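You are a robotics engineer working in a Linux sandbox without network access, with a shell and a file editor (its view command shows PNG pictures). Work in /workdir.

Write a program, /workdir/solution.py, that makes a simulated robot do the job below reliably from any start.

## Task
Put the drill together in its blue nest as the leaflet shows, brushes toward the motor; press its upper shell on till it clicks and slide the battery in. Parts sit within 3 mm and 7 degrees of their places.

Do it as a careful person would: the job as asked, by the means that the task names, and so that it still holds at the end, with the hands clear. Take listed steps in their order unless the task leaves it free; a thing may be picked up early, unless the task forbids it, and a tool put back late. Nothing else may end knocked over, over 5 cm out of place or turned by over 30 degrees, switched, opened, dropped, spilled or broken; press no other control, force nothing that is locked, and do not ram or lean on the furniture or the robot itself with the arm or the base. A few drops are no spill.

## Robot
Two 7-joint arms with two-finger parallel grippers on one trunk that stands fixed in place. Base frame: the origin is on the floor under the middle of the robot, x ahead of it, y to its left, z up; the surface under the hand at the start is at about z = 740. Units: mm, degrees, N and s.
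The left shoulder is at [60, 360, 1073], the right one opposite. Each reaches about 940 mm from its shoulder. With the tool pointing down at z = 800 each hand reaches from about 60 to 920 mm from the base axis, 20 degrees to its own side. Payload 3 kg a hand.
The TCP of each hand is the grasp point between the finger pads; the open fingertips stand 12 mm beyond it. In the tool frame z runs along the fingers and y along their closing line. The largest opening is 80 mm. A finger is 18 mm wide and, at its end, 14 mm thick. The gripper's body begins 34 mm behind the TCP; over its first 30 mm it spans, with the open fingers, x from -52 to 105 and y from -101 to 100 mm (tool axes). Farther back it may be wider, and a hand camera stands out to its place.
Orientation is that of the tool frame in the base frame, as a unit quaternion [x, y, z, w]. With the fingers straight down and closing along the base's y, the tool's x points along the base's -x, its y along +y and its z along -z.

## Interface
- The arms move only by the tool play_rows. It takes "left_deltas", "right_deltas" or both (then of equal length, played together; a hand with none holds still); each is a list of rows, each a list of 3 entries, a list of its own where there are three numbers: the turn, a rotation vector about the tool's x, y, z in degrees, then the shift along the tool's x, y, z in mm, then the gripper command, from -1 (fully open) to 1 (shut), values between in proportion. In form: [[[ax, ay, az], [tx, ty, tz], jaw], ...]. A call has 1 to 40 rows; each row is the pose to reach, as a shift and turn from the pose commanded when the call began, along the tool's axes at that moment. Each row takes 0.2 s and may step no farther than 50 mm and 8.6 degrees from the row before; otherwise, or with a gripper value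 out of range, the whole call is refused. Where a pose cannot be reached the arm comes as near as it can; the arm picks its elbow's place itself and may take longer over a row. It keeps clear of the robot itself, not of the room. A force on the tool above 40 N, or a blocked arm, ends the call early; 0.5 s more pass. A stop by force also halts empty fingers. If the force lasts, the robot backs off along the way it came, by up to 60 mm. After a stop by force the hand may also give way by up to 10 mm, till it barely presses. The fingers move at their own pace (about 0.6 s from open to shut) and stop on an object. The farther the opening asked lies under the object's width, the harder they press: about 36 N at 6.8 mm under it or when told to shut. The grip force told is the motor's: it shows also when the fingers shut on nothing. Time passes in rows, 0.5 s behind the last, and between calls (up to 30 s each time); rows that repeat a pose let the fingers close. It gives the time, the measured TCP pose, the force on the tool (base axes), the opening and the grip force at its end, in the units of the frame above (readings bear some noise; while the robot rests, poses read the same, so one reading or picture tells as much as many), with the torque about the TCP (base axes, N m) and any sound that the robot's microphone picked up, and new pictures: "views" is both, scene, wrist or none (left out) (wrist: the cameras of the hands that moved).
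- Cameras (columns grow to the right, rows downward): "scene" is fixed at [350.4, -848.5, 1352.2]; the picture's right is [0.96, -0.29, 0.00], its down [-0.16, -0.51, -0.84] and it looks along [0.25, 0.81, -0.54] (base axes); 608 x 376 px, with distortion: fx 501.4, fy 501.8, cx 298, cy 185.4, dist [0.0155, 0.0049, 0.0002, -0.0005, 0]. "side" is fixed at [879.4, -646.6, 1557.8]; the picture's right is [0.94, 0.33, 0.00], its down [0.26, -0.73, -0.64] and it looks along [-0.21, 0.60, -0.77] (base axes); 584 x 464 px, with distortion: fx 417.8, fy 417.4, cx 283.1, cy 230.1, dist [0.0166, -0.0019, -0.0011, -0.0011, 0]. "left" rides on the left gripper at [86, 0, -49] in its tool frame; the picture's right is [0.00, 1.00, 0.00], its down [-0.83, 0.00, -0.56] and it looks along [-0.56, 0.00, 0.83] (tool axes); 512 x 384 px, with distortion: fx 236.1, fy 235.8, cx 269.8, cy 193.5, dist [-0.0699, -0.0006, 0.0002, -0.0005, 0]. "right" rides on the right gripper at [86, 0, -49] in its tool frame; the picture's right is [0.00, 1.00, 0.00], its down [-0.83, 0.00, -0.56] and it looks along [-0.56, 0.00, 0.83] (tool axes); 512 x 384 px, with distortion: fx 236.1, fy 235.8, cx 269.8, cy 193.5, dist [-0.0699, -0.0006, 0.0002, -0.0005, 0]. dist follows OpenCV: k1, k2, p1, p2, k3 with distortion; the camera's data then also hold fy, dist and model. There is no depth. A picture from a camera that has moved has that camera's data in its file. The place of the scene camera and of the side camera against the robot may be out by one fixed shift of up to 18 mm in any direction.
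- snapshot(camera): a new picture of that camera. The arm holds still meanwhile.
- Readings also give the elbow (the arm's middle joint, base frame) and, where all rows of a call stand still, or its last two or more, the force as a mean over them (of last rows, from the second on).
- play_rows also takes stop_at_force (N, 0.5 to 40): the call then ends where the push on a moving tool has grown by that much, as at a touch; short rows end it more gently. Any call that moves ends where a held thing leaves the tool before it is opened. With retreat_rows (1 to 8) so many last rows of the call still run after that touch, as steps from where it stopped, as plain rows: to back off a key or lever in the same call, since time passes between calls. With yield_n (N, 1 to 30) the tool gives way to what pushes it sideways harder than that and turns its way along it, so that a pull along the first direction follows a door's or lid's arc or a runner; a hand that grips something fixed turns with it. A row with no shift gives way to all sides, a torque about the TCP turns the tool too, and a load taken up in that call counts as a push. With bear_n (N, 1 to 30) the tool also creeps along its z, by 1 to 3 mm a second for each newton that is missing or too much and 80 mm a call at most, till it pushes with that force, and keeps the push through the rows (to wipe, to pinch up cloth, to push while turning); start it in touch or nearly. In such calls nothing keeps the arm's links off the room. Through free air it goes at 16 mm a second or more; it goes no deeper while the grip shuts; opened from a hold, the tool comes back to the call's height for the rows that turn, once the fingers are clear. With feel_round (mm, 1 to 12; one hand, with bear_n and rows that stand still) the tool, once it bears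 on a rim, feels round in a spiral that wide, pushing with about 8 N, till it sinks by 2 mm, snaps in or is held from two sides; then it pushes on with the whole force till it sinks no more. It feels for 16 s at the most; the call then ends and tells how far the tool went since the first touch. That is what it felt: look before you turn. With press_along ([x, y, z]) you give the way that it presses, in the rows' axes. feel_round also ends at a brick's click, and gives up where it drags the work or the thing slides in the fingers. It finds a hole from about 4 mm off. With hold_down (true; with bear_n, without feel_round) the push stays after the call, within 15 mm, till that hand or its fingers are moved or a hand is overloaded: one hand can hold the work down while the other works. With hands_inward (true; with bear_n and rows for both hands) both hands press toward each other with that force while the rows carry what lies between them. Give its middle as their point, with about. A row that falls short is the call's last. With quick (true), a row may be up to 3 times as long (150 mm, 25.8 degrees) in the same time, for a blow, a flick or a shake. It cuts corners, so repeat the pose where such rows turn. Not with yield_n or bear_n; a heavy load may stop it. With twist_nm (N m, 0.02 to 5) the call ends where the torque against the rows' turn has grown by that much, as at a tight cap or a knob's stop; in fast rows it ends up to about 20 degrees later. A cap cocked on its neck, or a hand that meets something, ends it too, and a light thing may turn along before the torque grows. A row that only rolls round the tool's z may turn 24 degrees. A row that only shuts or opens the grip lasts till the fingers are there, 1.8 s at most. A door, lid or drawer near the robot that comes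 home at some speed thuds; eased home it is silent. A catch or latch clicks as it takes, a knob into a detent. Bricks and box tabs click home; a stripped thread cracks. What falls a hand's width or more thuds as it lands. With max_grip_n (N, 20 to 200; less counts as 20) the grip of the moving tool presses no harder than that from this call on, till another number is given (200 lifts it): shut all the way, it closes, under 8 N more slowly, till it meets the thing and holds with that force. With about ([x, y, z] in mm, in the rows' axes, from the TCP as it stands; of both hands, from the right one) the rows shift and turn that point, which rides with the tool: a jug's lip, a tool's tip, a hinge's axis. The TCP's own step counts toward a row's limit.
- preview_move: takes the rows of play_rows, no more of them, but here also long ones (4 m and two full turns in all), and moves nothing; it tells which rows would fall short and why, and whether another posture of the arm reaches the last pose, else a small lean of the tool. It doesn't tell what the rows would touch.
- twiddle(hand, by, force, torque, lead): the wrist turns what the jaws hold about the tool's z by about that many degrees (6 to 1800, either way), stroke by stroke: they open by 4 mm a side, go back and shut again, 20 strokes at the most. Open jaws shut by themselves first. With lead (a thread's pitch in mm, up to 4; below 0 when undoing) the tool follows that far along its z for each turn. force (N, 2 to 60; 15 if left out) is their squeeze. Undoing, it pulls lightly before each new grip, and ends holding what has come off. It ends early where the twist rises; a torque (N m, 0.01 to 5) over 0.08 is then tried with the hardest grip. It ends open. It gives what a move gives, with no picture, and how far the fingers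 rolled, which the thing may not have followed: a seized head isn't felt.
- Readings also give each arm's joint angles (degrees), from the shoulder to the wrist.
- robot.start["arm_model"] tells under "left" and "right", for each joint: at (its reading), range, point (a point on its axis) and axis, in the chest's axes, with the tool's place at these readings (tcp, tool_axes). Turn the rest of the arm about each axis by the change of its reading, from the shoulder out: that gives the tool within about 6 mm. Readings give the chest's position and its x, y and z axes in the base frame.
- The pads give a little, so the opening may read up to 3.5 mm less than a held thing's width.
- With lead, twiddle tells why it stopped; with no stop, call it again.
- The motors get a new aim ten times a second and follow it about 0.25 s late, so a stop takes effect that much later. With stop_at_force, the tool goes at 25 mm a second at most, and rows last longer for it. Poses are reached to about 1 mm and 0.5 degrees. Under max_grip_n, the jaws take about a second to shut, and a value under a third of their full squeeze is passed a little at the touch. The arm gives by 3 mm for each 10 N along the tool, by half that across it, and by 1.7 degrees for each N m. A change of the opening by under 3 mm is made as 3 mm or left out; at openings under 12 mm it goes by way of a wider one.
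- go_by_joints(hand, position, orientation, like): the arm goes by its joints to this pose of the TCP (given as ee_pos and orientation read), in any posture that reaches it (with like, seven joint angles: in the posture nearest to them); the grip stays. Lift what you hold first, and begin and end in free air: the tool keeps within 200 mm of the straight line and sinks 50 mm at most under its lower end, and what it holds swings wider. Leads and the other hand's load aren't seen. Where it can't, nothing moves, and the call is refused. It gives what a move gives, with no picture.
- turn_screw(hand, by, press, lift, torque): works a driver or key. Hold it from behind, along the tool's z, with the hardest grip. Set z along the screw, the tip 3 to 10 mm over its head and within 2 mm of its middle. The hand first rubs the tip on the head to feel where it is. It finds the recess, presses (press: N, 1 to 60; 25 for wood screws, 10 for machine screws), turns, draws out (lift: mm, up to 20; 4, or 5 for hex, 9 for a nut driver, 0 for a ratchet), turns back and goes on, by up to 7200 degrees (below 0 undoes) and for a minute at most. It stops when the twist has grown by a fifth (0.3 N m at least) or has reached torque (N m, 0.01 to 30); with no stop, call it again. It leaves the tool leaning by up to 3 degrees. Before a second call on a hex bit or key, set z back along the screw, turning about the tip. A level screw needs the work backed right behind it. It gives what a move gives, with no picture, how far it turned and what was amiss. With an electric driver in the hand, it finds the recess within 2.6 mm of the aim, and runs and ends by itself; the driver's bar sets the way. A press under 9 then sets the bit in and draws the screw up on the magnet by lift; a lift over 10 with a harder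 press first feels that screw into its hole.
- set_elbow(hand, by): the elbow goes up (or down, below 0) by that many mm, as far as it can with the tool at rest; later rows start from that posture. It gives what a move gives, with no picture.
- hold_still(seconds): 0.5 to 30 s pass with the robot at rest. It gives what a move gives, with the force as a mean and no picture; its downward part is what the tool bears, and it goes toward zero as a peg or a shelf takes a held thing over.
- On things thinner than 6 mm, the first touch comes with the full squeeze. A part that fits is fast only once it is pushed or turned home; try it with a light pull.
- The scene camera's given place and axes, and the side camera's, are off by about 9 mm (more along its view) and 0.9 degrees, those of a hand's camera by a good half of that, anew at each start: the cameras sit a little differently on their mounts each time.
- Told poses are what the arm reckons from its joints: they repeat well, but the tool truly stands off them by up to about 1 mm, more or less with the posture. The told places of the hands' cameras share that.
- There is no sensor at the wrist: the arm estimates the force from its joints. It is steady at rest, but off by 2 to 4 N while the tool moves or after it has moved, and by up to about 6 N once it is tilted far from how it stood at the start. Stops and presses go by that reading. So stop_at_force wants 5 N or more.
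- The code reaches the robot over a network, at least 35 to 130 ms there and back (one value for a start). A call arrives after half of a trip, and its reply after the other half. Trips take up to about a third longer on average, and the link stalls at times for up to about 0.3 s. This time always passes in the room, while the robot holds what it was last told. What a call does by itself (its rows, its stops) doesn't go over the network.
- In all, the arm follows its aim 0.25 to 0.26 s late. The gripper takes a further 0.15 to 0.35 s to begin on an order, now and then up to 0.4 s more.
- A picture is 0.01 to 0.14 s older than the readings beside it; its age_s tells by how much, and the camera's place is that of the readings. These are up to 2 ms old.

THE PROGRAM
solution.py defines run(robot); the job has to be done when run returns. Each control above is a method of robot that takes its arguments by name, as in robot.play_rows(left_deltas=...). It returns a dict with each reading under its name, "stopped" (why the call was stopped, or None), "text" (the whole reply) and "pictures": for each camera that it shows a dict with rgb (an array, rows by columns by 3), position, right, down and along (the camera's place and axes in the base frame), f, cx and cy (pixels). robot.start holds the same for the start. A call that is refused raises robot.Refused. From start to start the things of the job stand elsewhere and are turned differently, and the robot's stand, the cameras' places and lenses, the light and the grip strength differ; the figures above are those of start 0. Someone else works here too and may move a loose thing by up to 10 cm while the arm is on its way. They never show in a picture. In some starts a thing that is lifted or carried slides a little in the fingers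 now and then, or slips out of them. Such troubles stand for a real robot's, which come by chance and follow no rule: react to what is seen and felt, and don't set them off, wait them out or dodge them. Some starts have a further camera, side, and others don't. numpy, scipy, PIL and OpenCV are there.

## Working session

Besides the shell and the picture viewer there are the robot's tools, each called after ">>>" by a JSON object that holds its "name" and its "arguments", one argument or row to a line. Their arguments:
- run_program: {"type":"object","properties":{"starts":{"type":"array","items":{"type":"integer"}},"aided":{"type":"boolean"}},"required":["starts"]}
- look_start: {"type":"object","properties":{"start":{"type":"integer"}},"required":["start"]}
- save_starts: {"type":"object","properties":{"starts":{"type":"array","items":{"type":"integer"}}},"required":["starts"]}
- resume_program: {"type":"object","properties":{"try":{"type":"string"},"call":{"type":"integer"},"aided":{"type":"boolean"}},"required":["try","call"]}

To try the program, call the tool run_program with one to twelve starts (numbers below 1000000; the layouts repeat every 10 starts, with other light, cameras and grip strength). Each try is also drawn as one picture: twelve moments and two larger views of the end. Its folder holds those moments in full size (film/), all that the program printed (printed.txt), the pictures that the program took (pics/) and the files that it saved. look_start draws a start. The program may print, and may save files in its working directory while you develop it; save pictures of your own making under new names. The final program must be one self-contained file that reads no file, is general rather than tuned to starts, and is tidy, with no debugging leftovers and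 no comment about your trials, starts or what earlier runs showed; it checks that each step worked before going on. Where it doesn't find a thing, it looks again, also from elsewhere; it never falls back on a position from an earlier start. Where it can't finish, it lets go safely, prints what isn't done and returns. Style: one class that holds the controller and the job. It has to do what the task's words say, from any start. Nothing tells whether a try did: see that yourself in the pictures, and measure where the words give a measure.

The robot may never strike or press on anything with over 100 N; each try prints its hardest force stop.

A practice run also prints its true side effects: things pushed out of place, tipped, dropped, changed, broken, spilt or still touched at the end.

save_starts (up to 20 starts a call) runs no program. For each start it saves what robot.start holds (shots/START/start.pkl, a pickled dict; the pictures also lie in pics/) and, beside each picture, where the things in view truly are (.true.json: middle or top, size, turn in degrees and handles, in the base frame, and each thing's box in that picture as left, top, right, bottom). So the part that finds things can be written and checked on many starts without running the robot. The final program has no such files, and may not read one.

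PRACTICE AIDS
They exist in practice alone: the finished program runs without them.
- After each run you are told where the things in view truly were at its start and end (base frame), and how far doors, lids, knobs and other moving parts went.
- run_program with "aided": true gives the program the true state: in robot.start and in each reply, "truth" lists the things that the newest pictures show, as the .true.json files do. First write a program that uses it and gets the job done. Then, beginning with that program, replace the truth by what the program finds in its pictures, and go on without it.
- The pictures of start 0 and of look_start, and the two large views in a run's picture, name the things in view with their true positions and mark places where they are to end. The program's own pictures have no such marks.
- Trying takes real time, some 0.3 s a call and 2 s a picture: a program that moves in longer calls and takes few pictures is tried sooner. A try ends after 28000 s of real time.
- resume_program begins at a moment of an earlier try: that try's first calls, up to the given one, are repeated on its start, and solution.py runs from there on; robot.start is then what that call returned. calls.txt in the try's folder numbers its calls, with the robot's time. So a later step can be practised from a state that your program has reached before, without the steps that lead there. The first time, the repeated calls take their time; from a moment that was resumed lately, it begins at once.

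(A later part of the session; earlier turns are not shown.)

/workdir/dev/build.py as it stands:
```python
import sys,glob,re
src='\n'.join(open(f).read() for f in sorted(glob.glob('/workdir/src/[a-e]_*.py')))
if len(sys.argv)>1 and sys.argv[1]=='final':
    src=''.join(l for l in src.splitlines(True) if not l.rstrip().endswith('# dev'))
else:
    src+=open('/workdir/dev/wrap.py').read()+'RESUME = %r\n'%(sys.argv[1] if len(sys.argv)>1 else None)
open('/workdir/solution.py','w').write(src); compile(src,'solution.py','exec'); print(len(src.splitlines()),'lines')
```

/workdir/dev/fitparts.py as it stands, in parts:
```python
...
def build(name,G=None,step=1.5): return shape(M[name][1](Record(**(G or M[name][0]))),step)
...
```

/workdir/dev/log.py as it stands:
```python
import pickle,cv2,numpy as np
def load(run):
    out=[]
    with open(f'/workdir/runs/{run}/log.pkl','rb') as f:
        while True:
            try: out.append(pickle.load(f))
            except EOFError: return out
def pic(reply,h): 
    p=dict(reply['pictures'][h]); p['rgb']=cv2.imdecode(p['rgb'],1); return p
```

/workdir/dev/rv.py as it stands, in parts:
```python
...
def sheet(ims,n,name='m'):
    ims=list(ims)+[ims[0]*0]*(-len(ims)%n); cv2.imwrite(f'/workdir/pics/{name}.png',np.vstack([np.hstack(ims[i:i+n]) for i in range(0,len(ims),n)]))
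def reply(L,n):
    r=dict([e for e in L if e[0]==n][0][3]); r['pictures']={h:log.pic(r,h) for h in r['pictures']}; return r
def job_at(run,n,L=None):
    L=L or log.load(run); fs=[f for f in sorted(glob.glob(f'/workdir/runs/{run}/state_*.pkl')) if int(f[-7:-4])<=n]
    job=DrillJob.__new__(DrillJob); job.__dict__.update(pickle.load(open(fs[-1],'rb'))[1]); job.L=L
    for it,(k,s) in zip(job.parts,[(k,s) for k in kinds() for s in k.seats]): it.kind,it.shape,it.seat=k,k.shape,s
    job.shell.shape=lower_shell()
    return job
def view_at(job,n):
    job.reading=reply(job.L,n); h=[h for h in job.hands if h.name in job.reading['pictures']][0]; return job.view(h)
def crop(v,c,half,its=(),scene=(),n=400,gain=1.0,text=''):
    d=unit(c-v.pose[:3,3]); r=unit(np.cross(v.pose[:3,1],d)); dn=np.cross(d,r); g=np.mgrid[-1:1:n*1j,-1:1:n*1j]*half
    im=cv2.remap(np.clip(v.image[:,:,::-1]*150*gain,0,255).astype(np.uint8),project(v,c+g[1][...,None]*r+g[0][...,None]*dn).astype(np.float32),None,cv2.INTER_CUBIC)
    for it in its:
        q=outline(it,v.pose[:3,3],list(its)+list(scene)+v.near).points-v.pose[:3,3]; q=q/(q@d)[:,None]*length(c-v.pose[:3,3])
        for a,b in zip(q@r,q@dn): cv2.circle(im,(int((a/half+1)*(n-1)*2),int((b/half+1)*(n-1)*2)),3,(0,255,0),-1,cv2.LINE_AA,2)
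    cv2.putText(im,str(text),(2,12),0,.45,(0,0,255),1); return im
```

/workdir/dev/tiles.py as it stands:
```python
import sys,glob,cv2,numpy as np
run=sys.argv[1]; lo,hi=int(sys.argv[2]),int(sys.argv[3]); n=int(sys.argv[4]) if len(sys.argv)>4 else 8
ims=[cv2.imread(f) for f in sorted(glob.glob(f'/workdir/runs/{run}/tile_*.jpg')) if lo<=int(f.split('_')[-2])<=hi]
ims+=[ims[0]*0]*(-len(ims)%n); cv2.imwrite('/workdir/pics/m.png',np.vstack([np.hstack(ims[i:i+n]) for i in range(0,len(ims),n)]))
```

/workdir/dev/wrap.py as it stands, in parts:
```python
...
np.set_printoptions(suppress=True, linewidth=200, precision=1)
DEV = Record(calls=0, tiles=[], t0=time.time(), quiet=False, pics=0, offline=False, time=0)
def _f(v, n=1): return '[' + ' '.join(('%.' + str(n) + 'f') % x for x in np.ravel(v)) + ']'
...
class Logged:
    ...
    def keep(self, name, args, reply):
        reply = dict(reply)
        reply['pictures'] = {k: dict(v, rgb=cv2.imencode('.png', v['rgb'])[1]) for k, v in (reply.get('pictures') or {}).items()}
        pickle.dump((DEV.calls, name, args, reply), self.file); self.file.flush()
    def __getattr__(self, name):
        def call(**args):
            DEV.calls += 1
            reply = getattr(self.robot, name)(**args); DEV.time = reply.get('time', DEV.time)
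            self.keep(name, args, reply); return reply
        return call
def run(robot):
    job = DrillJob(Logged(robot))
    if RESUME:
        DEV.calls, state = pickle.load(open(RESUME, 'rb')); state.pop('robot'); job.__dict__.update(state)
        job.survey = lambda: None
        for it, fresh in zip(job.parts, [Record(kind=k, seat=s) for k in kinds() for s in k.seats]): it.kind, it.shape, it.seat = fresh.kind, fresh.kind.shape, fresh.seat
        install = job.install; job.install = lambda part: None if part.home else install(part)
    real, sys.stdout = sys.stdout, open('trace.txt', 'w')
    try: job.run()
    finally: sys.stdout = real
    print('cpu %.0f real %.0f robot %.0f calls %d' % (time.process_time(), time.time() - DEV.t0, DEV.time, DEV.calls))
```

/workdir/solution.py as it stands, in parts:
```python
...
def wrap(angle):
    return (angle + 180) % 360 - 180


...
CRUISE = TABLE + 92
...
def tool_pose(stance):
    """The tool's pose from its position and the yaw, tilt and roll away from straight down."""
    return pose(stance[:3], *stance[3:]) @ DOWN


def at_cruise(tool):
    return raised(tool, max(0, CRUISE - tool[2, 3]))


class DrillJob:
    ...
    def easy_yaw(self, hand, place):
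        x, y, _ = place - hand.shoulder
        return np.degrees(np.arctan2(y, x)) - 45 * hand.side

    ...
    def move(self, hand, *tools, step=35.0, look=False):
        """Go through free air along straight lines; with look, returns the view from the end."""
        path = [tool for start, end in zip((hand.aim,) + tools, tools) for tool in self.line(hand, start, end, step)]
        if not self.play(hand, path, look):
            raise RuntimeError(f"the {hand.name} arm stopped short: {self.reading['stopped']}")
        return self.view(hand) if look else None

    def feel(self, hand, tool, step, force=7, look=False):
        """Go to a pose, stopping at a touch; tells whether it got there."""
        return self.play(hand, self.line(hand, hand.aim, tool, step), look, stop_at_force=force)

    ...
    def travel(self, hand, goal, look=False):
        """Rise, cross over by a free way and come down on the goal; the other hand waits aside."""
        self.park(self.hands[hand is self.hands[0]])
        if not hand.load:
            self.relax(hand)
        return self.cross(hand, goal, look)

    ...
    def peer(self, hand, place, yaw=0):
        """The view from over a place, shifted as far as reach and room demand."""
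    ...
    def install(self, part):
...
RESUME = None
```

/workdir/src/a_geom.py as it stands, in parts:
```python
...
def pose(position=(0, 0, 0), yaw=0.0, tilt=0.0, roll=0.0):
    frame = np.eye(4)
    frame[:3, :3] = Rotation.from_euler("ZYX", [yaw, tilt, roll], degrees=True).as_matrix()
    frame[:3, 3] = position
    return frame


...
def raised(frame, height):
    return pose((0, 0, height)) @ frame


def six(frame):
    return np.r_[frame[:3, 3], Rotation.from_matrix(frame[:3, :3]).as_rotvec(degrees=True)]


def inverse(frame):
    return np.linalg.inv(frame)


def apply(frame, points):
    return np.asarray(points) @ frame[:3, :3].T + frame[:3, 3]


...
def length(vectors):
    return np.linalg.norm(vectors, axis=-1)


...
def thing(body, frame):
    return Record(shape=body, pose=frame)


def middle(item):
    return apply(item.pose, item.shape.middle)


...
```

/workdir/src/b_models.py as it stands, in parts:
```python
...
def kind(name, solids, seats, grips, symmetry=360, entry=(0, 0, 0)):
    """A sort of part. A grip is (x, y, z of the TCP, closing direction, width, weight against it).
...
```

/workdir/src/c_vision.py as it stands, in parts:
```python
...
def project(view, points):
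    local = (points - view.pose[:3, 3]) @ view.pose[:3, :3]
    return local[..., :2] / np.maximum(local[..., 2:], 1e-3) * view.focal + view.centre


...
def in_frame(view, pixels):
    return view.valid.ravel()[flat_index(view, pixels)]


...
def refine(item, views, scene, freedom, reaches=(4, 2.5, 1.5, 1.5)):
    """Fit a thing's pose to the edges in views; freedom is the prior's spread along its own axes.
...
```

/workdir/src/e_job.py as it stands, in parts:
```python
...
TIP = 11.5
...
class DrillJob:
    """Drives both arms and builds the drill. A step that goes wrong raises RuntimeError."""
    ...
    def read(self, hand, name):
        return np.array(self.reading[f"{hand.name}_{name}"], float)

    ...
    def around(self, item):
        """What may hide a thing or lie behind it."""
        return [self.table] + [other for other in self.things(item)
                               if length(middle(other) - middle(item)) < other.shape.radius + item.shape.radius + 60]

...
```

View /workdir/pics/m.png

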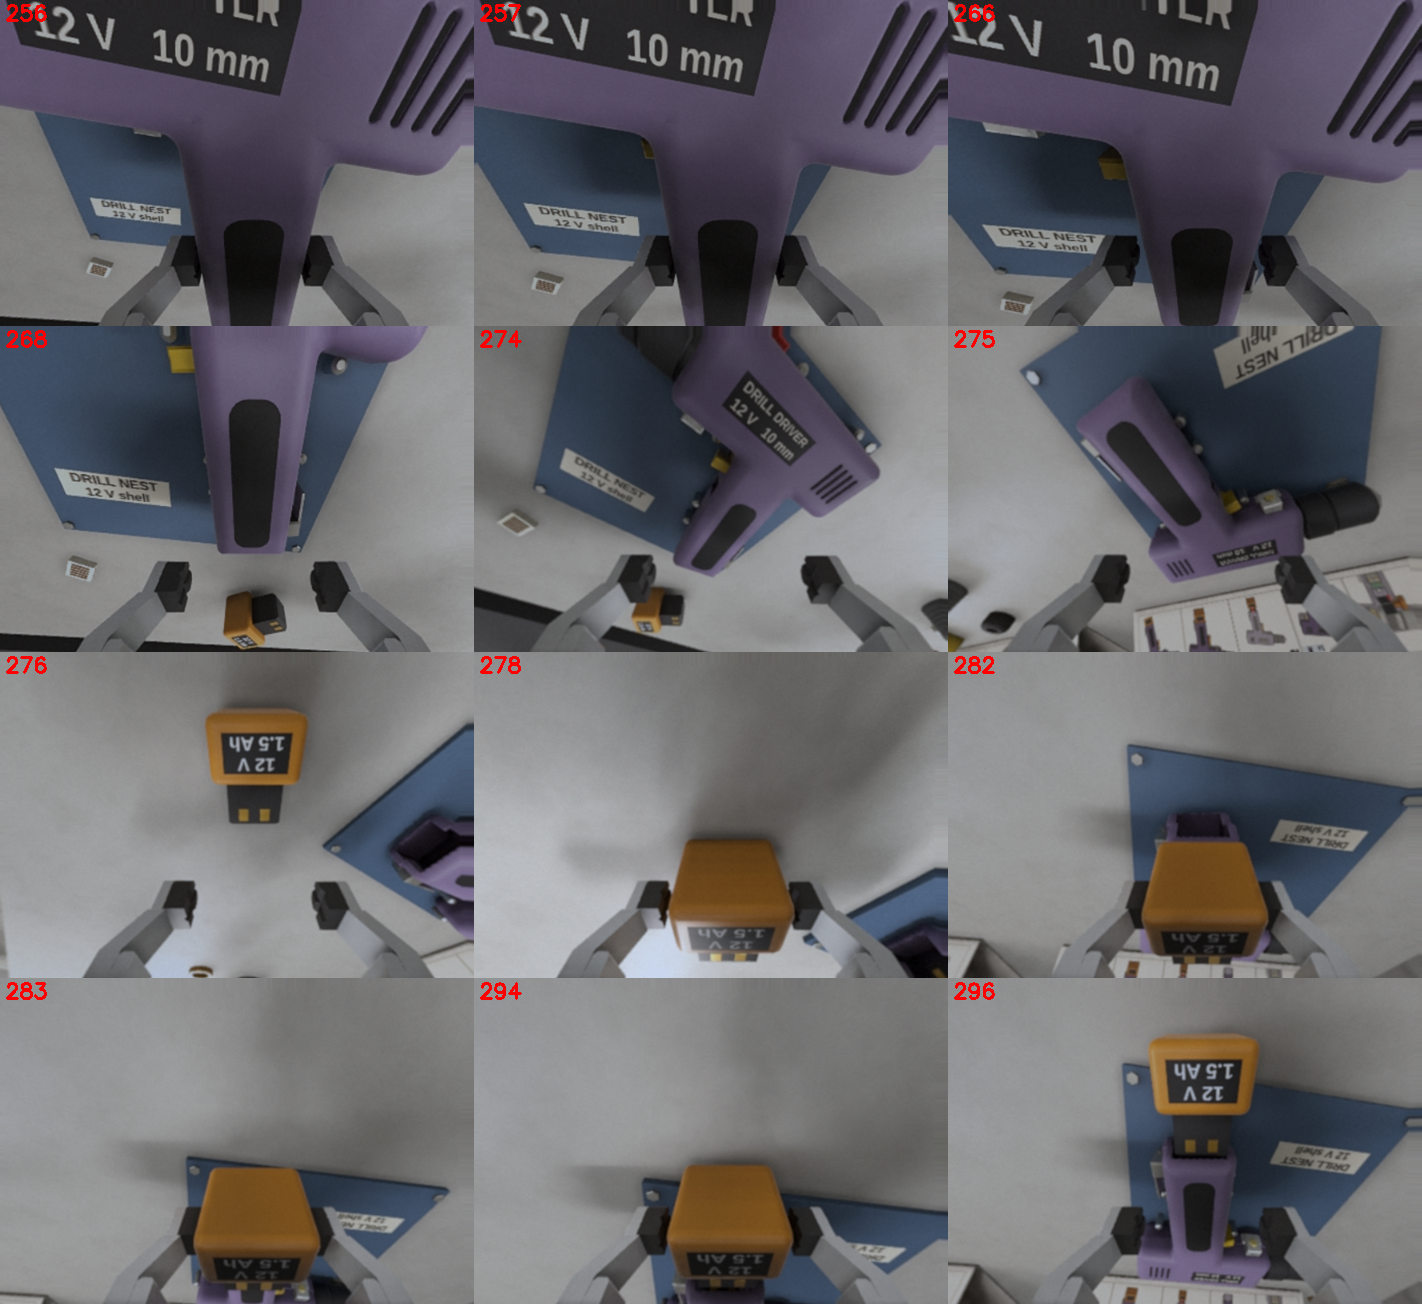

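```bash
cd /workdir && grep '^#\(31[01234]\|33[0-5]\) ' runs/013_start2/trace.txt | cut -c1-175; grep 'fit seated' runs/013_start2/trace.txt | sed 's/spread \[[^]]*\]//' ; cat runs/013_start2/calls.txt | sed -n '329,333p' | cut -c1-200; ls runs/013_start2 | grep -v 'tile\|state'; ls runs/013_start2/film | tail -5; python3 dev/tiles.py 013_start0 85 89 7
```

```text
#310   . r [615.5 -101.7 795.7] miss [-0.4 -0.3 0.6 0.0 -0.2 0.4] F [0.6 -2.1 0.5] gap 49.2 45.1  
#310 note over [-0.16 -0.12 11.07 -0.23 -0.02 -0.40]
#311   . r [615.6 -102.2 785.6] miss [-0.4 0.2 -1.9 0.2 0.1 0.5] F [-0.1 -1.1 5.1] gap 49.2 44.9 {'stop_at_force': 9} 
#311 note down upper shell [0.44 0.09 1.52 0.09 0.24 -0.52]
#312   . r [615.9 -102.4 784.2] miss [-0.1 0.5 -11.5 0.2 0.4 0.4] F [-8.7 -9.1 30.4] gap 49.2 44.9 {'stop_at_force': 28}  heard: snap
#312 note pressed upper shell [0.47 0.42 0.47 0.32 0.26 -0.40]
#313   . r [615.7 -102.5 784.2] miss [-0.2 0.1 0.0 0.1 0.2 0.4] F [1.7 0.7 0.9] gap 49.2 45.3  
#314   . r [614.9 -102.4 783.8] miss [-1.0 -0.2 0.4 -0.2 -0.1 0.4] F [0.9 -2.2 0.6] gap 63.4 0.0  
#330   . r [497.1 -122.9 779.9] miss [0.7 0.6 -0.3 -0.1 0.1 0.4] F [0.4 -2.0 0.1] gap 49.8 44.8 {'stop_at_force': 9} 
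#330 note down battery [0.32 -0.42 0.33 -0.10 0.12 -0.39]
#331   . r [535.2 -116.2 778.9] miss [4.0 0.9 0.7 -0.1 0.3 0.3] F [-7.9 -2.5 -1.8] gap 49.8 45.0 {'stop_at_force': 28} 
#331 note slid battery [0.00 3.14 -0.14 -0.33 0.14 -0.28]
#332   . r [535.0 -116.1 778.9] miss [0.2 0.1 0.0 -0.2 0.1 0.4] F [1.3 -2.8 -3.8] gap 49.8 44.8  
#333   . r [534.7 -116.2 778.6] miss [0.5 0.1 0.3 -0.1 0.1 0.4] F [-0.3 -2.1 1.1] gap 62.7 0.2  
#334   . r [534.3 -115.9 803.8] miss [0.8 0.4 0.1 -0.1 0.1 0.5] F [-0.3 -0.8 -0.7] gap 62.7 0.0  
#335   . r [594.0 -106.0 831.6] miss [0.3 0.3 0.4 -0.1 0.2 0.4] F [-0.2 -2.5 -0.1] gap 62.7 0.2  
#335   fit seated support 0.57 spread [0.14 0.11 0.06 0.14 0.17 0.16] delta [1.11 2.41 -0.89 -0.37 -0.75 -1.04]
#41   fit seated support 0.57  delta [-0.67 0.83 0.35 0.70 0.14 -0.11]
#67   fit seated support 0.75  delta [-0.48 -0.85 0.72 0.57 -0.18 0.59]
#99   fit seated support 0.84  delta [0.67 -0.34 0.48 0.42 -2.27 -0.56]
#113   fit seated support 0.63  delta [0.29 0.11 0.69 -2.33 3.46 -1.19]
#142   fit seated support 0.66  delta [0.45 -0.64 0.51 -0.09 1.15 -0.12]
#171   fit seated support 0.66  delta [0.52 -0.30 0.92 -2.67 0.56 1.36]
#186   fit seated support 0.55  delta [-0.18 0.08 1.09 -3.43 -0.15 -0.19]
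#205   fit seated support 0.58  delta [-0.97 0.30 0.28 -0.13 0.45 -0.65]
#219   fit seated support 0.63  delta [-0.03 -1.19 0.84 -2.48 0.06 0.14]
#236   fit seated support 0.71  delta [-0.02 0.77 0.05 0.68 -0.70 -0.72]
#258   fit seated support 0.63  delta [-0.19 1.63 0.29 3.02 0.31 0.77]
#274   fit seated support 0.70  delta [-0.35 0.02 -0.35 0.33 0.21 -3.05]
#294   fit seated support 0.52  delta [1.14 -1.16 0.77 -1.11 -0.54 -0.05]
#316   fit seated support 0.60  delta [0.53 0.07 0.33 0.14 -0.03 -0.18]
#335   fit seated support 0.57  delta [1.11 2.41 -0.89 -0.37 -0.75 -1.04]
329 816.1 s play_rows
330 821.4 s play_rows
331 827.8 s play_rows
332 828.6 s play_rows
333 830.6 s play_rows
calls.txt
film
film.png
log.pkl
pics
printed.txt
solution.py
trace.txt
07_348s.png
08_432s.png
09_539s.png
10_740s.png
11_837s.png
```

```bash
cd /workdir && cat > /tmp/a.py <<'E'
exec(open('dev/rv.py').read())
job=job_at('013_start0',247)
ims=[]
for n in (86,87,88,89,248,249):
    if not [e for e in job.L if e[0]==n][0][3]['pictures']: continue
    v=view_at(job,n); ims.append(crop(v,apply(job.shell.pose@job.parts[3].seat,[0,3,10]),22,n=350,text=n,gain=1.6))
for n in (248,249):
    v=view_at(job,n); ims.append(crop(v,apply(job.shell.pose@job.parts[6].seat,[0,3,10]),30,n=350,text=n,gain=1.6))
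for n in (274,275):
    v=view_at(job,n); ims.append(crop(v,apply(job.shell.pose@job.parts[3].seat,[0,3,10]),60,n=350,text=n,gain=1.6))
sheet(ims,4)
E
python3 /tmp/a.py
```

```text
(no output)
```

View /workdir/pics/m.png

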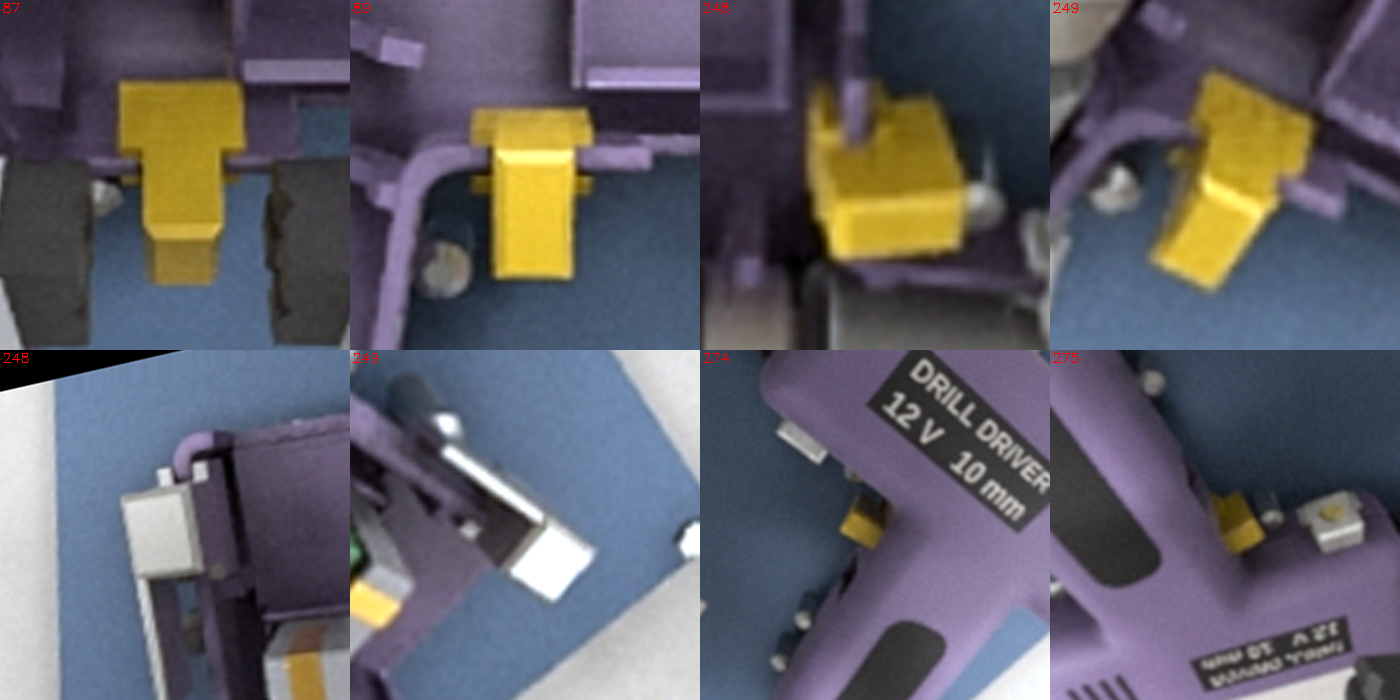

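```bash
cd /workdir && cat > /tmp/a.py <<'E'
exec(open('dev/rv.py').read())
ims=[]
for run,st,ns in (('013_start0',247,range(90,250)),('013_start2',294,range(114,297))):
    job=job_at(run,st); vs=[]
    for e in job.L:
        if e[0] in ns and e[3]['pictures'] and min(e[3][h+'_grasp_force'] for h in e[3]['pictures'])<5:
            v=view_at(job,e[0]); v.n=e[0]; vs.append(v)
    for k in (3,4,5,6):
        p=job.parts[k]; p.pose=job.shell.pose@p.seat
        use=[v for v in vs if length(v.pose[:3,3]-middle(p))<190 and in_frame(v,project(v,middle(p)))][-6:]
        it=thing(p.shape,p.pose); sc=job.around(p)
        fit=refine(it,use,sc,(2,2,2,8,8,8),(4,3,2.5,1.5,1.5,1.5))
        print(run,p.kind.name,[v.n for v in use],round(fit[0],2),six(inverse(p.pose)@it.pose),fit[1][3:])
        if k==3: ims+=[crop(v,middle(p),18,[it],sc,n=230,gain=1.5,text=v.n) for v in use]; ims+=[ims[0]*0]*(-len(ims)%6)
sheet(ims,6)
E
python3 /tmp/a.py; python3 -c "
import json; d=json.load(open('/workdir/shots/0/pics/'+sorted(__import__('os').listdir('/workdir/shots/0/pics'))[-1])); print(str(d)[:700])"
```

```text
013_start0 reversing lever [198, 200, 217, 239, 248, 249] 0.53 [-0.19 -1.23  1.1  -9.47 -0.19  0.37] [0.21 0.25 0.19]
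013_start0 work light [180, 198, 200, 217, 239, 249] 0.53 [ 0.03  0.41  0.75  1.23 -0.79  0.74] [0.19 0.34 0.15]
013_start0 speed slide [163, 165, 178, 180, 203, 249] 0.32 [ 0.27  0.08  1.16 -0.33 -0.01 -3.98] [0.32 0.32 0.19]
013_start0 belt clip [217, 219, 239, 241, 248, 249] 0.64 [-0.   -0.8   1.04 -5.88 -0.85  0.04] [0.2  0.25 0.13]
013_start2 reversing lever [254, 272, 292, 294, 295, 296] 0.45 [ 0.57 -1.21  0.44 -5.72 -0.37  0.21] [0.26 0.36 0.26]
013_start2 work light [236, 254, 272, 292, 294, 296] 0.56 [ 0.23 -0.46  0.38  1.11  0.77  0.25] [0.24 0.37 0.19]
013_start2 speed slide [171, 203, 205, 217, 294, 296] 0.63 [ 0.33  0.36  0.01 -0.86 -0.24 -0.2 ] [0.3  0.46 0.21]
013_start2 belt clip [258, 272, 274, 292, 295, 296] 0.61 [ 0.3  -0.78  0.54 -7.27 -0.89 -0.19] [0.16 0.18 0.11]
{'time_s': 0.0, 'things': [{'name': 'gear unit with chuck', 'centre': [822.0, 246.0, 760.0], 'size': [124.0, 41.0, 41.0], 'yaw': -173.0, 'tilt': 0, 'foot_top_z': [740.0, 781.0], 'box': [348, 160, 394, 180]}, {'name': 'drill motor', 'centre': [768.0, 60.0, 758.0], 'size': [67.0, 36.0, 36.0], 'yaw': -46.0, 'tilt': 0, 'foot_top_z': [740.0, 776.0], 'box': [323, 200, 344, 225]}, {'name': 'brass brush holder', 'centre': [658.0, 156.0, 752.0], 'size': [12.0, 13.0, 24.0], 'yaw': 26.0, 'tilt': 0, 'foot_top_z': [740.0, 764.0], 'box': [302, 175, 307, 185]}, {'name': 'brass brush holder', 'centre': [881.0, 162.0, 752.0], 'size': [12.0, 13.0, 24.0], 'yaw': 150.0, 'tilt': 0, 'foot_top_z': [740.0, 764.0]},
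```

View /workdir/pics/m.png

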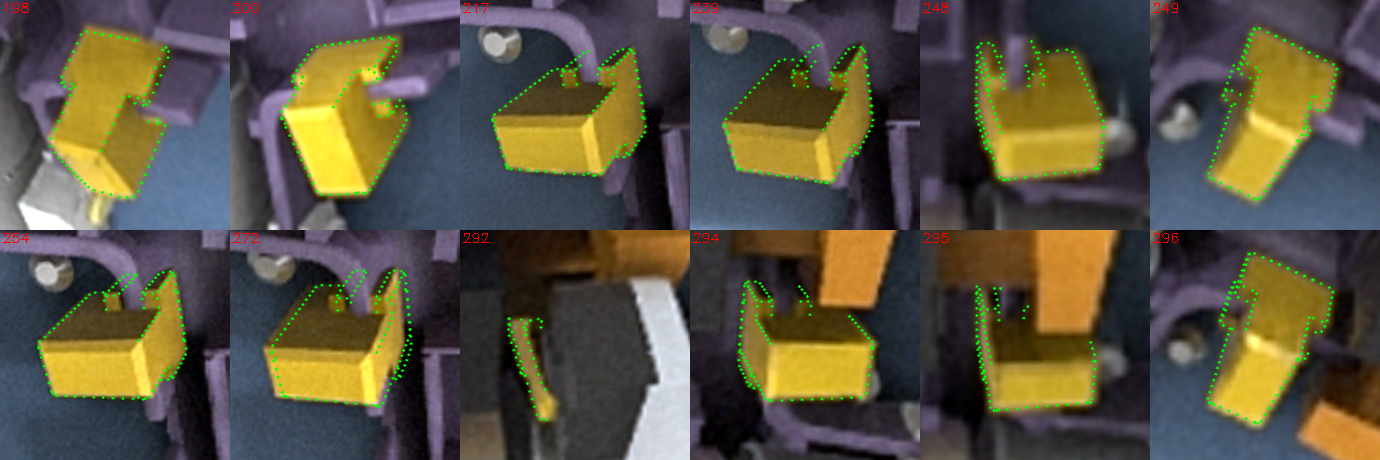

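```bash
cd /workdir && python3 - <<'E'
s=open('dev/wrap.py').read()
s=s.replace("""            self.keep(name, args, reply); return reply
""","""            for t in reply.get('truth') or []: DEV.truth[t['name'] + str(int(t['centre'][0] > 700) * ('brush' in t['name']))] = (DEV.calls, t)
            self.keep(name, args, reply); return reply
""")
s=s.replace("offline=False, time=0)","offline=False, time=0, truth={})")
s=s.replace("""    try: job.run()
""","""    try: experiment(job) if 'experiment' in globals() else job.run()
""")
s=s.replace("def run(robot):\n","""def truths(*names):
    for k, (n, t) in DEV.truth.items():
        if not names or any(x in k for x in names): print('#%d truth' % n, k, t['centre'], 'yaw', t['yaw'], 'tilt', t['tilt'], t['foot_top_z'])
def run(robot):
""")
open('dev/wrap.py','w').write(s)
s=open('dev/build.py').read()
s=s.replace("open('/workdir/solution.py','w')","if len(sys.argv)>2: src+=open(sys.argv[2]).read()\nopen('/workdir/solution.py','w')")
s=s.replace("(sys.argv[1] if len(sys.argv)>1 else None)","(sys.argv[1] if len(sys.argv)>1 and sys.argv[1]!='-' else None)")
open('dev/build.py','w').write(s)
E
cat > /tmp/e1.py <<'E'
def experiment(job):
    hand = job.hands[0]; place = np.r_[middle(job.shell)[:2], CRUISE + 20]; W = ('lever', 'clip', 'light', 'slide', 'shell', 'battery')
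    def look(tag, *names):
        DEV.truth.clear(); yaw = job.easy_yaw(hand, place)
        for turn in (-90, 0, 90): job.peer(hand, place, yaw + turn)
        print(tag); truths(*names)
    look('open')
    job.install(job.parts[-2]); look('closed', *W)
    job.install(job.parts[-1]); look('battery', *W)
    b = job.shell.pose @ job.parts[-1].seat
    tool = b @ tool_pose([0, -35.1 - 7 - 16, 30, 90, 0, 0]); hand.gap = 0
    job.travel(hand, at_cruise(tool)); job.move(hand, tool)
    for f in (12, 20, 30, 38):
        job.feel(hand, pose(22 * b[:3, 1]) @ tool, 1.0, f); print('pushed', f, _f(apply(inverse(b), job.tool(hand)[:3, 3])))
        job.move(hand, tool)
    look('pushed', *W)
E
python3 dev/build.py /workdir/runs/013_start2/state_294.pkl /tmp/e1.py
```

```text
1404 lines
```

>>> {"name": "resume_program", "arguments": {
  "try": "013_start2",
  "call": 294,
  "aided": true
}}

```text
start 2: the program crashed; ended at 724 s after 0 calls; force stops 0; side effects: none; picture: runs/014_start2/film.png
truly, at the start (base frame, mm): gear unit with chuck middle [565.0, 190.0, 760.0], turned 149.0 degrees; drill motor middle [480.0, -23.0, 758.0], turned 16.0 degrees; brass brush holder middle [638.0, 279.0, 752.0], turned -54.0 degrees; brass brush holder middle [718.0, 105.0, 752.0], turned 50.0 degrees; dust filter middle [777.0, 169.0, 753.0], turned 44.0 degrees; red speed slide middle [805.0, -93.0, 751.0], turned -48.0 degrees; white work light middle [780.0, -1.0, 751.0], turned -107.0 degrees; yellow reversing lever middle [681.0, 211.0, 751.0], turned -156.0 degrees; belt clip middle [556.0, 100.0, 751.0], turned -138.0 degrees; trigger switch middle [446.0, 121.0, 756.0], turned 61.0 degrees; blue capacitor middle [765.0, 219.0, 755.0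], turned 126.0 degrees; green control board middle [491.0, -86.0, 756.0], turned 148.0 degrees; grey terminal block middle [705.0, -197.0, 755.0], turned 171.0 degrees; drill battery middle [474.0, -305.0, 764.0], turned 10.0 degrees; upper drill shell middle [683.0, -328.0, 752.0], turned 8.0 degrees; lower drill shell middle [637.0, -84.0, 758.0], turned -90.0 degrees
truly, at the end (base frame, mm): gear unit with chuck middle [699.0, -7.0, 770.0], turned -90.0 degrees; drill motor middle [699.0, -104.0, 770.0], turned -90.0 degrees; brass brush holder middle [714.0, -124.0, 770.0], turned 90.0 degrees; brass brush holder middle [685.0, -124.0, 770.0], turned -91.0 degrees; dust filter middle [699.0, -145.0, 770.0], turned 90.0 degrees; red speed slide middle [727.0, -42.0, 770.0], turned -90.0 degrees; white work light middle [672.0, -32.0, 770.0], turned 90.0 degrees; yellow reversing lever middle [658.0, -66.0, 769.0], turned 10.0 degrees; belt clip middle [580.0, -134.0, 770.0], turned -170.0 degrees; trigger switch middle [639.0, -86.0, 770.0], turned -80.0 degrees; blue capacitor middle [618.0, -101.0, 769.0], turned -109.0 degrees; green control board middle [604.0, -104.0, 770.0], turned -80.0 degrees; grey terminal block middle [591.0, -106.0, 769.0], turned 100.0 degrees; drill battery middle [474.0, -305.0, 764.0], turned 10.0 degrees; upper drill shell middle [683.0, -328.0, 752.0], turned 8.0 degrees; lower drill shell middle [637.0, -83.0, 758.0], turned -90.0 degrees
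Traceback (most recent call last):
  File "solution.py", line 1378, in run
    job = DrillJob(Logged(robot))
  File "solution.py", line 830, in __init__
    hand.camera = hand.mount = inverse(hand.aim) @ camera_pose(self.reading["pictures"][hand.name])
                                                               ~~~~~~~~~~~~~~~~~~~~~~~~^^^^^^^^^^^
KeyError: 'left'
```

```bash
cd /workdir && python3 - <<'E'
s=open('dev/wrap.py').read()
s=s.replace("""    job = DrillJob(Logged(robot))
    if RESUME:
        DEV.calls, state = pickle.load(open(RESUME, 'rb')); state.pop('robot'); job.__dict__.update(state)
""","""    if not RESUME: job = DrillJob(Logged(robot))
    else:
        job = DrillJob.__new__(DrillJob); job.robot = Logged(robot)
        DEV.calls, state = pickle.load(open(RESUME, 'rb')); state.pop('robot'); job.__dict__.update(state)
""")
open('dev/wrap.py','w').write(s)
E
python3 dev/build.py /workdir/runs/013_start2/state_294.pkl /tmp/e1.py
```

```text
1405 lines
```

>>> {"name": "resume_program", "arguments": {
  "try": "013_start2",
  "call": 294,
  "aided": true
}}

```text
start 2: the program ran to its end; ended at 922 s after 67 calls; force stops 0; side effects: none; picture: runs/015_start2/film.png
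truly, at the start (base frame, mm): gear unit with chuck middle [565.0, 190.0, 760.0], turned 149.0 degrees; drill motor middle [480.0, -23.0, 758.0], turned 16.0 degrees; brass brush holder middle [638.0, 279.0, 752.0], turned -54.0 degrees; brass brush holder middle [718.0, 105.0, 752.0], turned 50.0 degrees; dust filter middle [777.0, 169.0, 753.0], turned 44.0 degrees; red speed slide middle [805.0, -93.0, 751.0], turned -48.0 degrees; white work light middle [780.0, -1.0, 751.0], turned -107.0 degrees; yellow reversing lever middle [681.0, 211.0, 751.0], turned -156.0 degrees; belt clip middle [556.0, 100.0, 751.0], turned -138.0 degrees; trigger switch middle [446.0, 121.0, 756.0], turned 61.0 degrees; blue capacitor middle [765.0, 219.0, 755.0], turned 126.0 degrees; green control board middle [491.0, -86.0, 756.0], turned 148.0 degrees; grey terminal block middle [705.0, -197.0, 755.0], turned 171.0 degrees; drill battery middle [474.0, -305.0, 764.0], turned 10.0 degrees; upper drill shell middle [683.0, -328.0, 752.0], turned 8.0 degrees; lower drill shell middle [637.0, -84.0, 758.0], turned -90.0 degrees
truly, at the end (base frame, mm): gear unit with chuck middle [700.0, -7.0, 770.0], turned -90.0 degrees; drill motor middle [700.0, -104.0, 770.0], turned -90.0 degrees; brass brush holder middle [686.0, -124.0, 770.0], turned -91.0 degrees; dust filter middle [700.0, -145.0, 770.0], turned 90.0 degrees; red speed slide middle [728.0, -42.0, 770.0], turned -90.0 degrees; white work light middle [673.0, -32.0, 770.0], turned 90.0 degrees; yellow reversing lever middle [658.0, -66.0, 769.0], turned 10.0 degrees; belt clip middle [581.0, -134.0, 770.0], turned -170.0 degrees; trigger switch middle [640.0, -85.0, 770.0], turned -80.0 degrees; blue capacitor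 middle [619.0, -101.0, 769.0], turned -109.0 degrees; green control board middle [604.0, -104.0, 770.0], turned -80.0 degrees; grey terminal block middle [592.0, -106.0, 769.0], turned 100.0 degrees; drill battery middle [549.0, -114.0, 770.0], turned -80.0 degrees; upper drill shell middle [638.0, -83.0, 782.0], turned -90.0 degrees; lower drill shell middle [638.0, -83.0, 758.0], turned -90.0 degrees; cordless drill leaflet middle [942.0, -46.0, 873.0], turned -89.0 degrees
cpu 23 real 83 robot 922 calls 361
```

```bash
cd /workdir && grep 'truth\|^open\|^closed\|^battery\|^pushed\|heard\|note slid\|note press\|note down\|stop_at_force.: \(12\|20\|30\|38\|28\)' runs/015_start2/trace.txt | grep -v 'stop ring\|sleeve\|leaflet' | cut -c1-200 | sed 's/the force on.*//'
```

```text
open
#297 truth gear unit with chuck0 [699.0, -7.0, 770.0] yaw -90.0 tilt 0 [749.0, 790.0]
#297 truth drill motor0 [699.0, -104.0, 770.0] yaw -90.0 tilt 0 [752.0, 788.0]
#297 truth brass brush holder1 [714.0, -124.0, 770.0] yaw 90.0 tilt 0 [758.0, 782.0]
#297 truth brass brush holder0 [685.0, -124.0, 770.0] yaw -91.0 tilt 0 [758.0, 782.0]
#297 truth dust filter0 [699.0, -145.0, 770.0] yaw 90.0 tilt 0 [757.0, 783.0]
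#297 truth red speed slide0 [727.0, -42.0, 770.0] yaw -90.0 tilt 0 [759.0, 780.0]
#297 truth white work light0 [672.0, -32.0, 770.0] yaw 90.0 tilt 0 [759.0, 780.0]
#297 truth yellow reversing lever0 [658.0, -66.0, 769.0] yaw 10.0 tilt 4 [758.0, 781.0]
#297 truth belt clip0 [580.0, -134.0, 770.0] yaw -170.0 tilt 5 [758.0, 781.0]
#297 truth trigger switch0 [639.0, -86.0, 770.0] yaw -80.0 tilt 0 [754.0, 786.0]
#297 truth blue capacitor0 [618.0, -101.0, 769.0] yaw -109.0 tilt 0 [754.0, 784.0]
#297 truth green control board0 [604.0, -104.0, 770.0] yaw -80.0 tilt 0 [754.0, 786.0]
#297 truth grey terminal block0 [591.0, -106.0, 769.0] yaw 100.0 tilt 0 [754.0, 784.0]
#297 truth drill battery0 [474.0, -305.0, 764.0] yaw 10.0 tilt 0 [740.0, 788.0]
#297 truth upper drill shell0 [683.0, -328.0, 752.0] yaw 8.0 tilt 0 [740.0, 764.0]
#297 truth lower drill shell0 [637.0, -83.0, 758.0] yaw -90.0 tilt 0 [746.0, 770.0]
#314 note down upper shell [0.28 -0.09 1.27 0.09 0.24 -0.16]
#315   . r [615.3 -102.7 784.5] miss [-0.6 -0.3 -11.5 0.1 0.2 0.2] F [-0.2 -3.6 2.4] gap 49.2 45.2 {'stop_at_force': 28} stopped in row 14 (right hand): 
#315 note pressed upper shell [0.31 0.14 0.31 0.22 0.13 -0.16]
closed
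#322 truth red speed slide0 [727.0, -42.0, 770.0] yaw -90.0 tilt 0 [759.0, 780.0]
#322 truth white work light0 [672.0, -32.0, 770.0] yaw 90.0 tilt 0 [759.0, 780.0]
#322 truth yellow reversing lever0 [658.0, -66.0, 769.0] yaw 10.0 tilt 4 [758.0, 781.0]
#322 truth belt clip0 [581.0, -134.0, 770.0] yaw -170.0 tilt 5 [758.0, 781.0]
#322 truth drill battery0 [474.0, -305.0, 764.0] yaw 10.0 tilt 0 [740.0, 788.0]
#322 truth upper drill shell0 [638.0, -83.0, 782.0] yaw -90.0 tilt 0 [770.0, 794.0]
#322 truth lower drill shell0 [638.0, -83.0, 758.0] yaw -90.0 tilt 0 [746.0, 770.0]
#340 note down battery [0.65 -0.46 0.44 -0.46 0.04 -0.11]
#341   . r [535.0 -116.8 779.7] miss [3.1 0.7 0.1 0.1 0.6 -0.0] F [-8.9 -4.1 -1.2] gap 49.8 45.3 {'stop_at_force': 28} 
#341 note slid battery [0.05 3.45 0.20 -0.58 -0.06 0.00]
battery
#348 truth red speed slide0 [728.0, -42.0, 770.0] yaw -90.0 tilt 0 [759.0, 780.0]
#348 truth white work light0 [672.0, -32.0, 770.0] yaw 90.0 tilt 0 [759.0, 780.0]
#348 truth yellow reversing lever0 [658.0, -66.0, 769.0] yaw 10.0 tilt 5 [758.0, 781.0]
#348 truth belt clip0 [581.0, -134.0, 770.0] yaw -170.0 tilt 6 [758.0, 781.0]
#348 truth drill battery0 [550.0, -114.0, 770.0] yaw -80.0 tilt 0 [746.0, 794.0]
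#348 truth upper drill shell0 [638.0, -83.0, 782.0] yaw -90.0 tilt 0 [770.0, 794.0]
#348 truth lower drill shell0 [638.0, -83.0, 758.0] yaw -90.0 tilt 0 [746.0, 770.0]
#351   . r [507.3 -121.0 777.8] miss [5.4 0.4 -0.8 0.1 0.6 0.1] F [-0.6 -2.1 0.4] gap 0.0 35.2 {'stop_at_force': 12} stopped in row 22 (right hand): 
pushed 12 [-0.4 -41.5 30.8]
#353   . r [507.6 -121.8 776.7] miss [5.2 -0.4 0.3 0.2 -0.2 0.1] F [-15.9 -6.8 5.9] gap 0.0 34.8 {'stop_at_force': 20} 
pushed 20 [0.4 -41.3 29.7]
#355   . r [507.6 -121.9 776.7] miss [5.2 -0.5 0.3 0.2 -0.2 0.1] F [-13.8 -7.3 4.3] gap 0.0 34.8 {'stop_at_force': 30} 
pushed 30 [0.5 -41.3 29.7]
#357   . r [507.6 -121.2 776.7] miss [5.1 0.2 0.3 0.2 -0.2 0.1] F [-13.9 -6.6 5.2] gap 0.0 34.9 {'stop_at_force': 38} 
pushed 38 [-0.2 -41.2 29.7]
pushed
#361 truth red speed slide0 [728.0, -42.0, 770.0] yaw -90.0 tilt 0 [759.0, 780.0]
#361 truth white work light0 [673.0, -32.0, 770.0] yaw 90.0 tilt 0 [759.0, 780.0]
#361 truth yellow reversing lever0 [658.0, -66.0, 769.0] yaw 10.0 tilt 5 [758.0, 781.0]
#361 truth belt clip0 [581.0, -134.0, 770.0] yaw -170.0 tilt 6 [758.0, 781.0]
#361 truth drill battery0 [549.0, -114.0, 770.0] yaw -80.0 tilt 0 [746.0, 794.0]
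#361 truth upper drill shell0 [638.0, -83.0, 782.0] yaw -90.0 tilt 0 [770.0, 794.0]
#361 truth lower drill shell0 [638.0, -83.0, 758.0] yaw -90.0 tilt 0 [746.0, 770.0]
```

```bash
cd /workdir && grep -o '^#[0-9]*\|heard.*' runs/015_start2/trace.txt | grep -B1 heard; cat > /tmp/a.py <<'E'
exec(open('dev/rv.py').read())
job=job_at('013_start2',316); job.L=log.load('015_start2')
ims=[]; vs=[]
for n in (359,360,361):
    v=view_at(job,n); vs.append(v)
up=thing(job.parts[-2].shape,job.shell.pose@job.parts[-2].seat); b=thing(job.parts[-1].shape,job.shell.pose@job.parts[-1].seat)
for i in range(2):
    print(refine(up,vs,[b,job.plate,job.table],(2,2,1,.3,.3,1))[0],refine(b,vs,[up,job.plate,job.table],(3,3,1,1,1,2))[0])
print(six(inverse(up.pose@inverse(job.parts[-2].seat)@job.parts[-1].seat)@b.pose))
for v in vs: ims.append(crop(v,apply(b.pose,[0,0,30]),50,[],n=400,gain=1.4))
sheet(ims,3)
E
python3 /tmp/a.py
cat > /tmp/e1.py <<'E'
def experiment(job):
    hand = job.hands[0]; place = np.r_[middle(job.shell)[:2], CRUISE + 20]; W = ('lever', 'clip', 'light', 'slide', 'shell')
    def look(tag, *names):
        DEV.truth.clear(); yaw = job.easy_yaw(hand, place)
        for turn in (0, 90): job.peer(hand, place, yaw + turn)
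        print(tag); truths(*names)
    look('open', *W)
    for k, y in ((3, 9), (6, 6)):
        p = job.parts[k]; s = job.shell.pose @ p.seat
        tool = s @ tool_pose([0, y + 5, 21 + TIP + 3, 90, 0, 0]); hand.gap = 0
        job.travel(hand, at_cruise(tool)); job.move(hand, tool); job.feel(hand, raised(tool, -8), 1, 6)
        print('pressed', _f(apply(inverse(s), job.tool(hand)[:3, 3]))); job.move(hand, raised(tool, 10))
        look('outer edge pressed', *W[:2])
        tool = s @ tool_pose([0, -7, 21 + TIP + 3, 90, 0, 0]); hand.gap = 0
        job.travel(hand, at_cruise(tool)); job.move(hand, tool); job.feel(hand, raised(tool, -8), 1, 6)
        print('pressed', _f(apply(inverse(s), job.tool(hand)[:3, 3]))); job.move(hand, raised(tool, 10))
        look('inner edge pressed', *W[:2])
E
python3 dev/build.py /workdir/runs/013_start0/state_241.pkl /tmp/e1.py
```

```text
#315
heard: snap
0.7217039647217132 0.6540783564930055
0.7245356931106718 0.6589102953832163
[ 0.86  0.   -0.44 -0.43 -1.1   0.47]
1406 lines
```

View /workdir/pics/m.png

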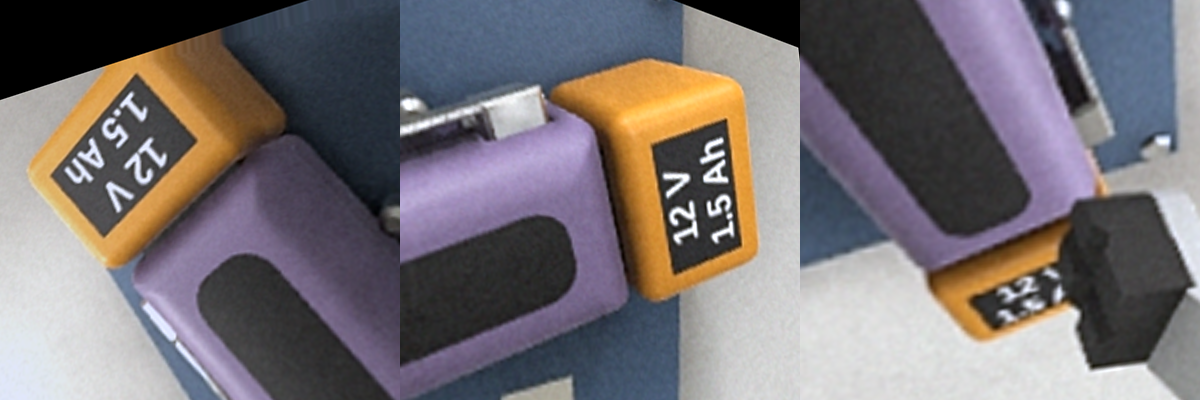

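>>> {"name": "resume_program", "arguments": {
  "try": "013_start0",
  "call": 241,
  "aided": true
}}

```text
start 0: the program ran to its end; ended at 667 s after 26 calls; force stops 0; side effects: none; picture: runs/016_start0/film.png
truly, at the start (base frame, mm): gear unit with chuck middle [822.0, 246.0, 760.0], turned -173.0 degrees; drill motor middle [768.0, 60.0, 758.0], turned -46.0 degrees; brass brush holder middle [658.0, 156.0, 752.0], turned 26.0 degrees; brass brush holder middle [881.0, 162.0, 752.0], turned 150.0 degrees; dust filter middle [786.0, -42.0, 753.0], turned 67.0 degrees; red speed slide middle [469.0, 2.0, 751.0], turned -161.0 degrees; white work light middle [567.0, 199.0, 751.0], turned 72.0 degrees; yellow reversing lever middle [499.0, 133.0, 751.0], turned 116.0 degrees; belt clip middle [710.0, 128.0, 751.0], turned -167.0 degrees; trigger switch middle [501.0, 246.0, 756.0], turned 122.0 degrees; blue capacitor middle [615.0, 105.0, 755.0], turned -46.0 degrees; green control board middle [781.0, -105.0, 756.0], turned 65.0 degrees; grey terminal block middle [629.0, -236.0, 755.0], turned 25.0 degrees; drill battery middle [404.0, -141.0, 764.0], turned -146.0 degrees; upper drill shell middle [702.0, -358.0, 752.0], turned -6.0 degrees; lower drill shell middle [637.0, -84.0, 758.0], turned -90.0 degrees
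truly, at the end (base frame, mm): gear unit with chuck middle [699.0, -8.0, 770.0], turned -90.0 degrees; drill motor middle [699.0, -106.0, 770.0], turned -90.0 degrees; brass brush holder middle [685.0, -125.0, 770.0], turned -90.0 degrees; brass brush holder middle [881.0, 162.0, 752.0], turned 150.0 degrees; dust filter middle [444.0, 67.0, 743.0], turned 66.0 degrees; red speed slide middle [727.0, -44.0, 770.0], turned -90.0 degrees; white work light middle [671.0, -33.0, 770.0], turned 90.0 degrees; yellow reversing lever middle [657.0, -68.0, 769.0], turned 10.0 degrees; belt clip middle [580.0, -136.0, 770.0], turned -170.0 degrees; trigger switch middle [501.0, 246.0, 756.0], turned 122.0 degrees; blue capacitor middle [618.0, -103.0, 769.0], turned 179.0 degrees; green control board middle [604.0, -106.0, 770.0], turned -80.0 degrees; grey terminal block middle [591.0, -107.0, 769.0], turned 100.0 degrees; drill battery middle [404.0, -141.0, 764.0], turned -146.0 degrees; upper drill shell middle [702.0, -358.0, 752.0], turned -6.0 degrees; lower drill shell middle [637.0, -84.0, 758.0], turned -90.0 degrees
cpu 10 real 172 robot 667 calls 267
```

```bash
cd /workdir && grep -v '   \. ' runs/016_start0/trace.txt | cut -c1-200
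```

```text
open
#243 truth red speed slide0 [726.0, -44.0, 770.0] yaw -90.0 tilt 0 [759.0, 780.0]
#243 truth white work light0 [671.0, -33.0, 770.0] yaw 90.0 tilt 0 [759.0, 780.0]
#243 truth yellow reversing lever0 [657.0, -68.0, 769.0] yaw 10.0 tilt 7 [758.0, 781.0]
#243 truth belt clip0 [580.0, -136.0, 770.0] yaw -170.0 tilt 4 [759.0, 781.0]
#243 truth upper drill shell0 [702.0, -358.0, 752.0] yaw -6.0 tilt 0 [740.0, 764.0]
#243 truth lower drill shell0 [637.0, -84.0, 758.0] yaw -90.0 tilt 0 [746.0, 770.0]
pressed [-0.1 14.0 32.3]
outer edge pressed
#249 truth yellow reversing lever0 [657.0, -68.0, 769.0] yaw 10.0 tilt 7 [758.0, 781.0]
#249 truth belt clip0 [580.0, -136.0, 770.0] yaw -170.0 tilt 4 [759.0, 781.0]
pressed [-0.1 -7.6 33.3]
inner edge pressed
#255 truth yellow reversing lever0 [657.0, -68.0, 769.0] yaw 10.0 tilt 7 [758.0, 781.0]
#255 truth belt clip0 [580.0, -136.0, 770.0] yaw -170.0 tilt 4 [759.0, 781.0]
pressed [0.5 10.7 32.7]
outer edge pressed
#261 truth yellow reversing lever0 [657.0, -68.0, 769.0] yaw 10.0 tilt 7 [758.0, 781.0]
#261 truth belt clip0 [580.0, -136.0, 770.0] yaw -170.0 tilt 4 [759.0, 781.0]
pressed [-0.1 -7.6 33.1]
inner edge pressed
#267 truth yellow reversing lever0 [657.0, -68.0, 769.0] yaw 10.0 tilt 7 [758.0, 781.0]
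#267 truth belt clip0 [580.0, -136.0, 770.0] yaw -170.0 tilt 3 [759.0, 780.0]
```

```bash
cd /workdir && cat > solution.py <<'E'
import numpy as np
def run(robot):
    def show(tag, r):
        print(tag, r['left_ee_pos'], r['left_ft_force'], (r['stopped'] or '')[:20], r.get('heard'))
    def rows(d, n): return [[[0,0,0],[float(x)*(i+1)/n for x in d],1] for i in range(n)]
    for t in robot.snapshot(camera='scene').get('truth', []):
        if any(k in t['name'] for k in ('shell','clip','lever','battery')): print(t['name'], t['centre'], t['yaw'], t['tilt'], t['foot_top_z'])
    for i in range(12):
        r = robot.play_rows(left_deltas=rows((-2,0,0),2), views='none'); show('step %d' % i, r)
        if abs(r['left_ft_force'][0]) > 14: break
    for t in robot.snapshot(camera='scene').get('truth', []):
        if any(k in t['name'] for k in ('shell','clip','lever','battery')): print(t['name'], t['centre'], t['yaw'], t['tilt'], t['foot_top_z'])
    robot.snapshot(camera='left')
E
```

```text
(no output)
```

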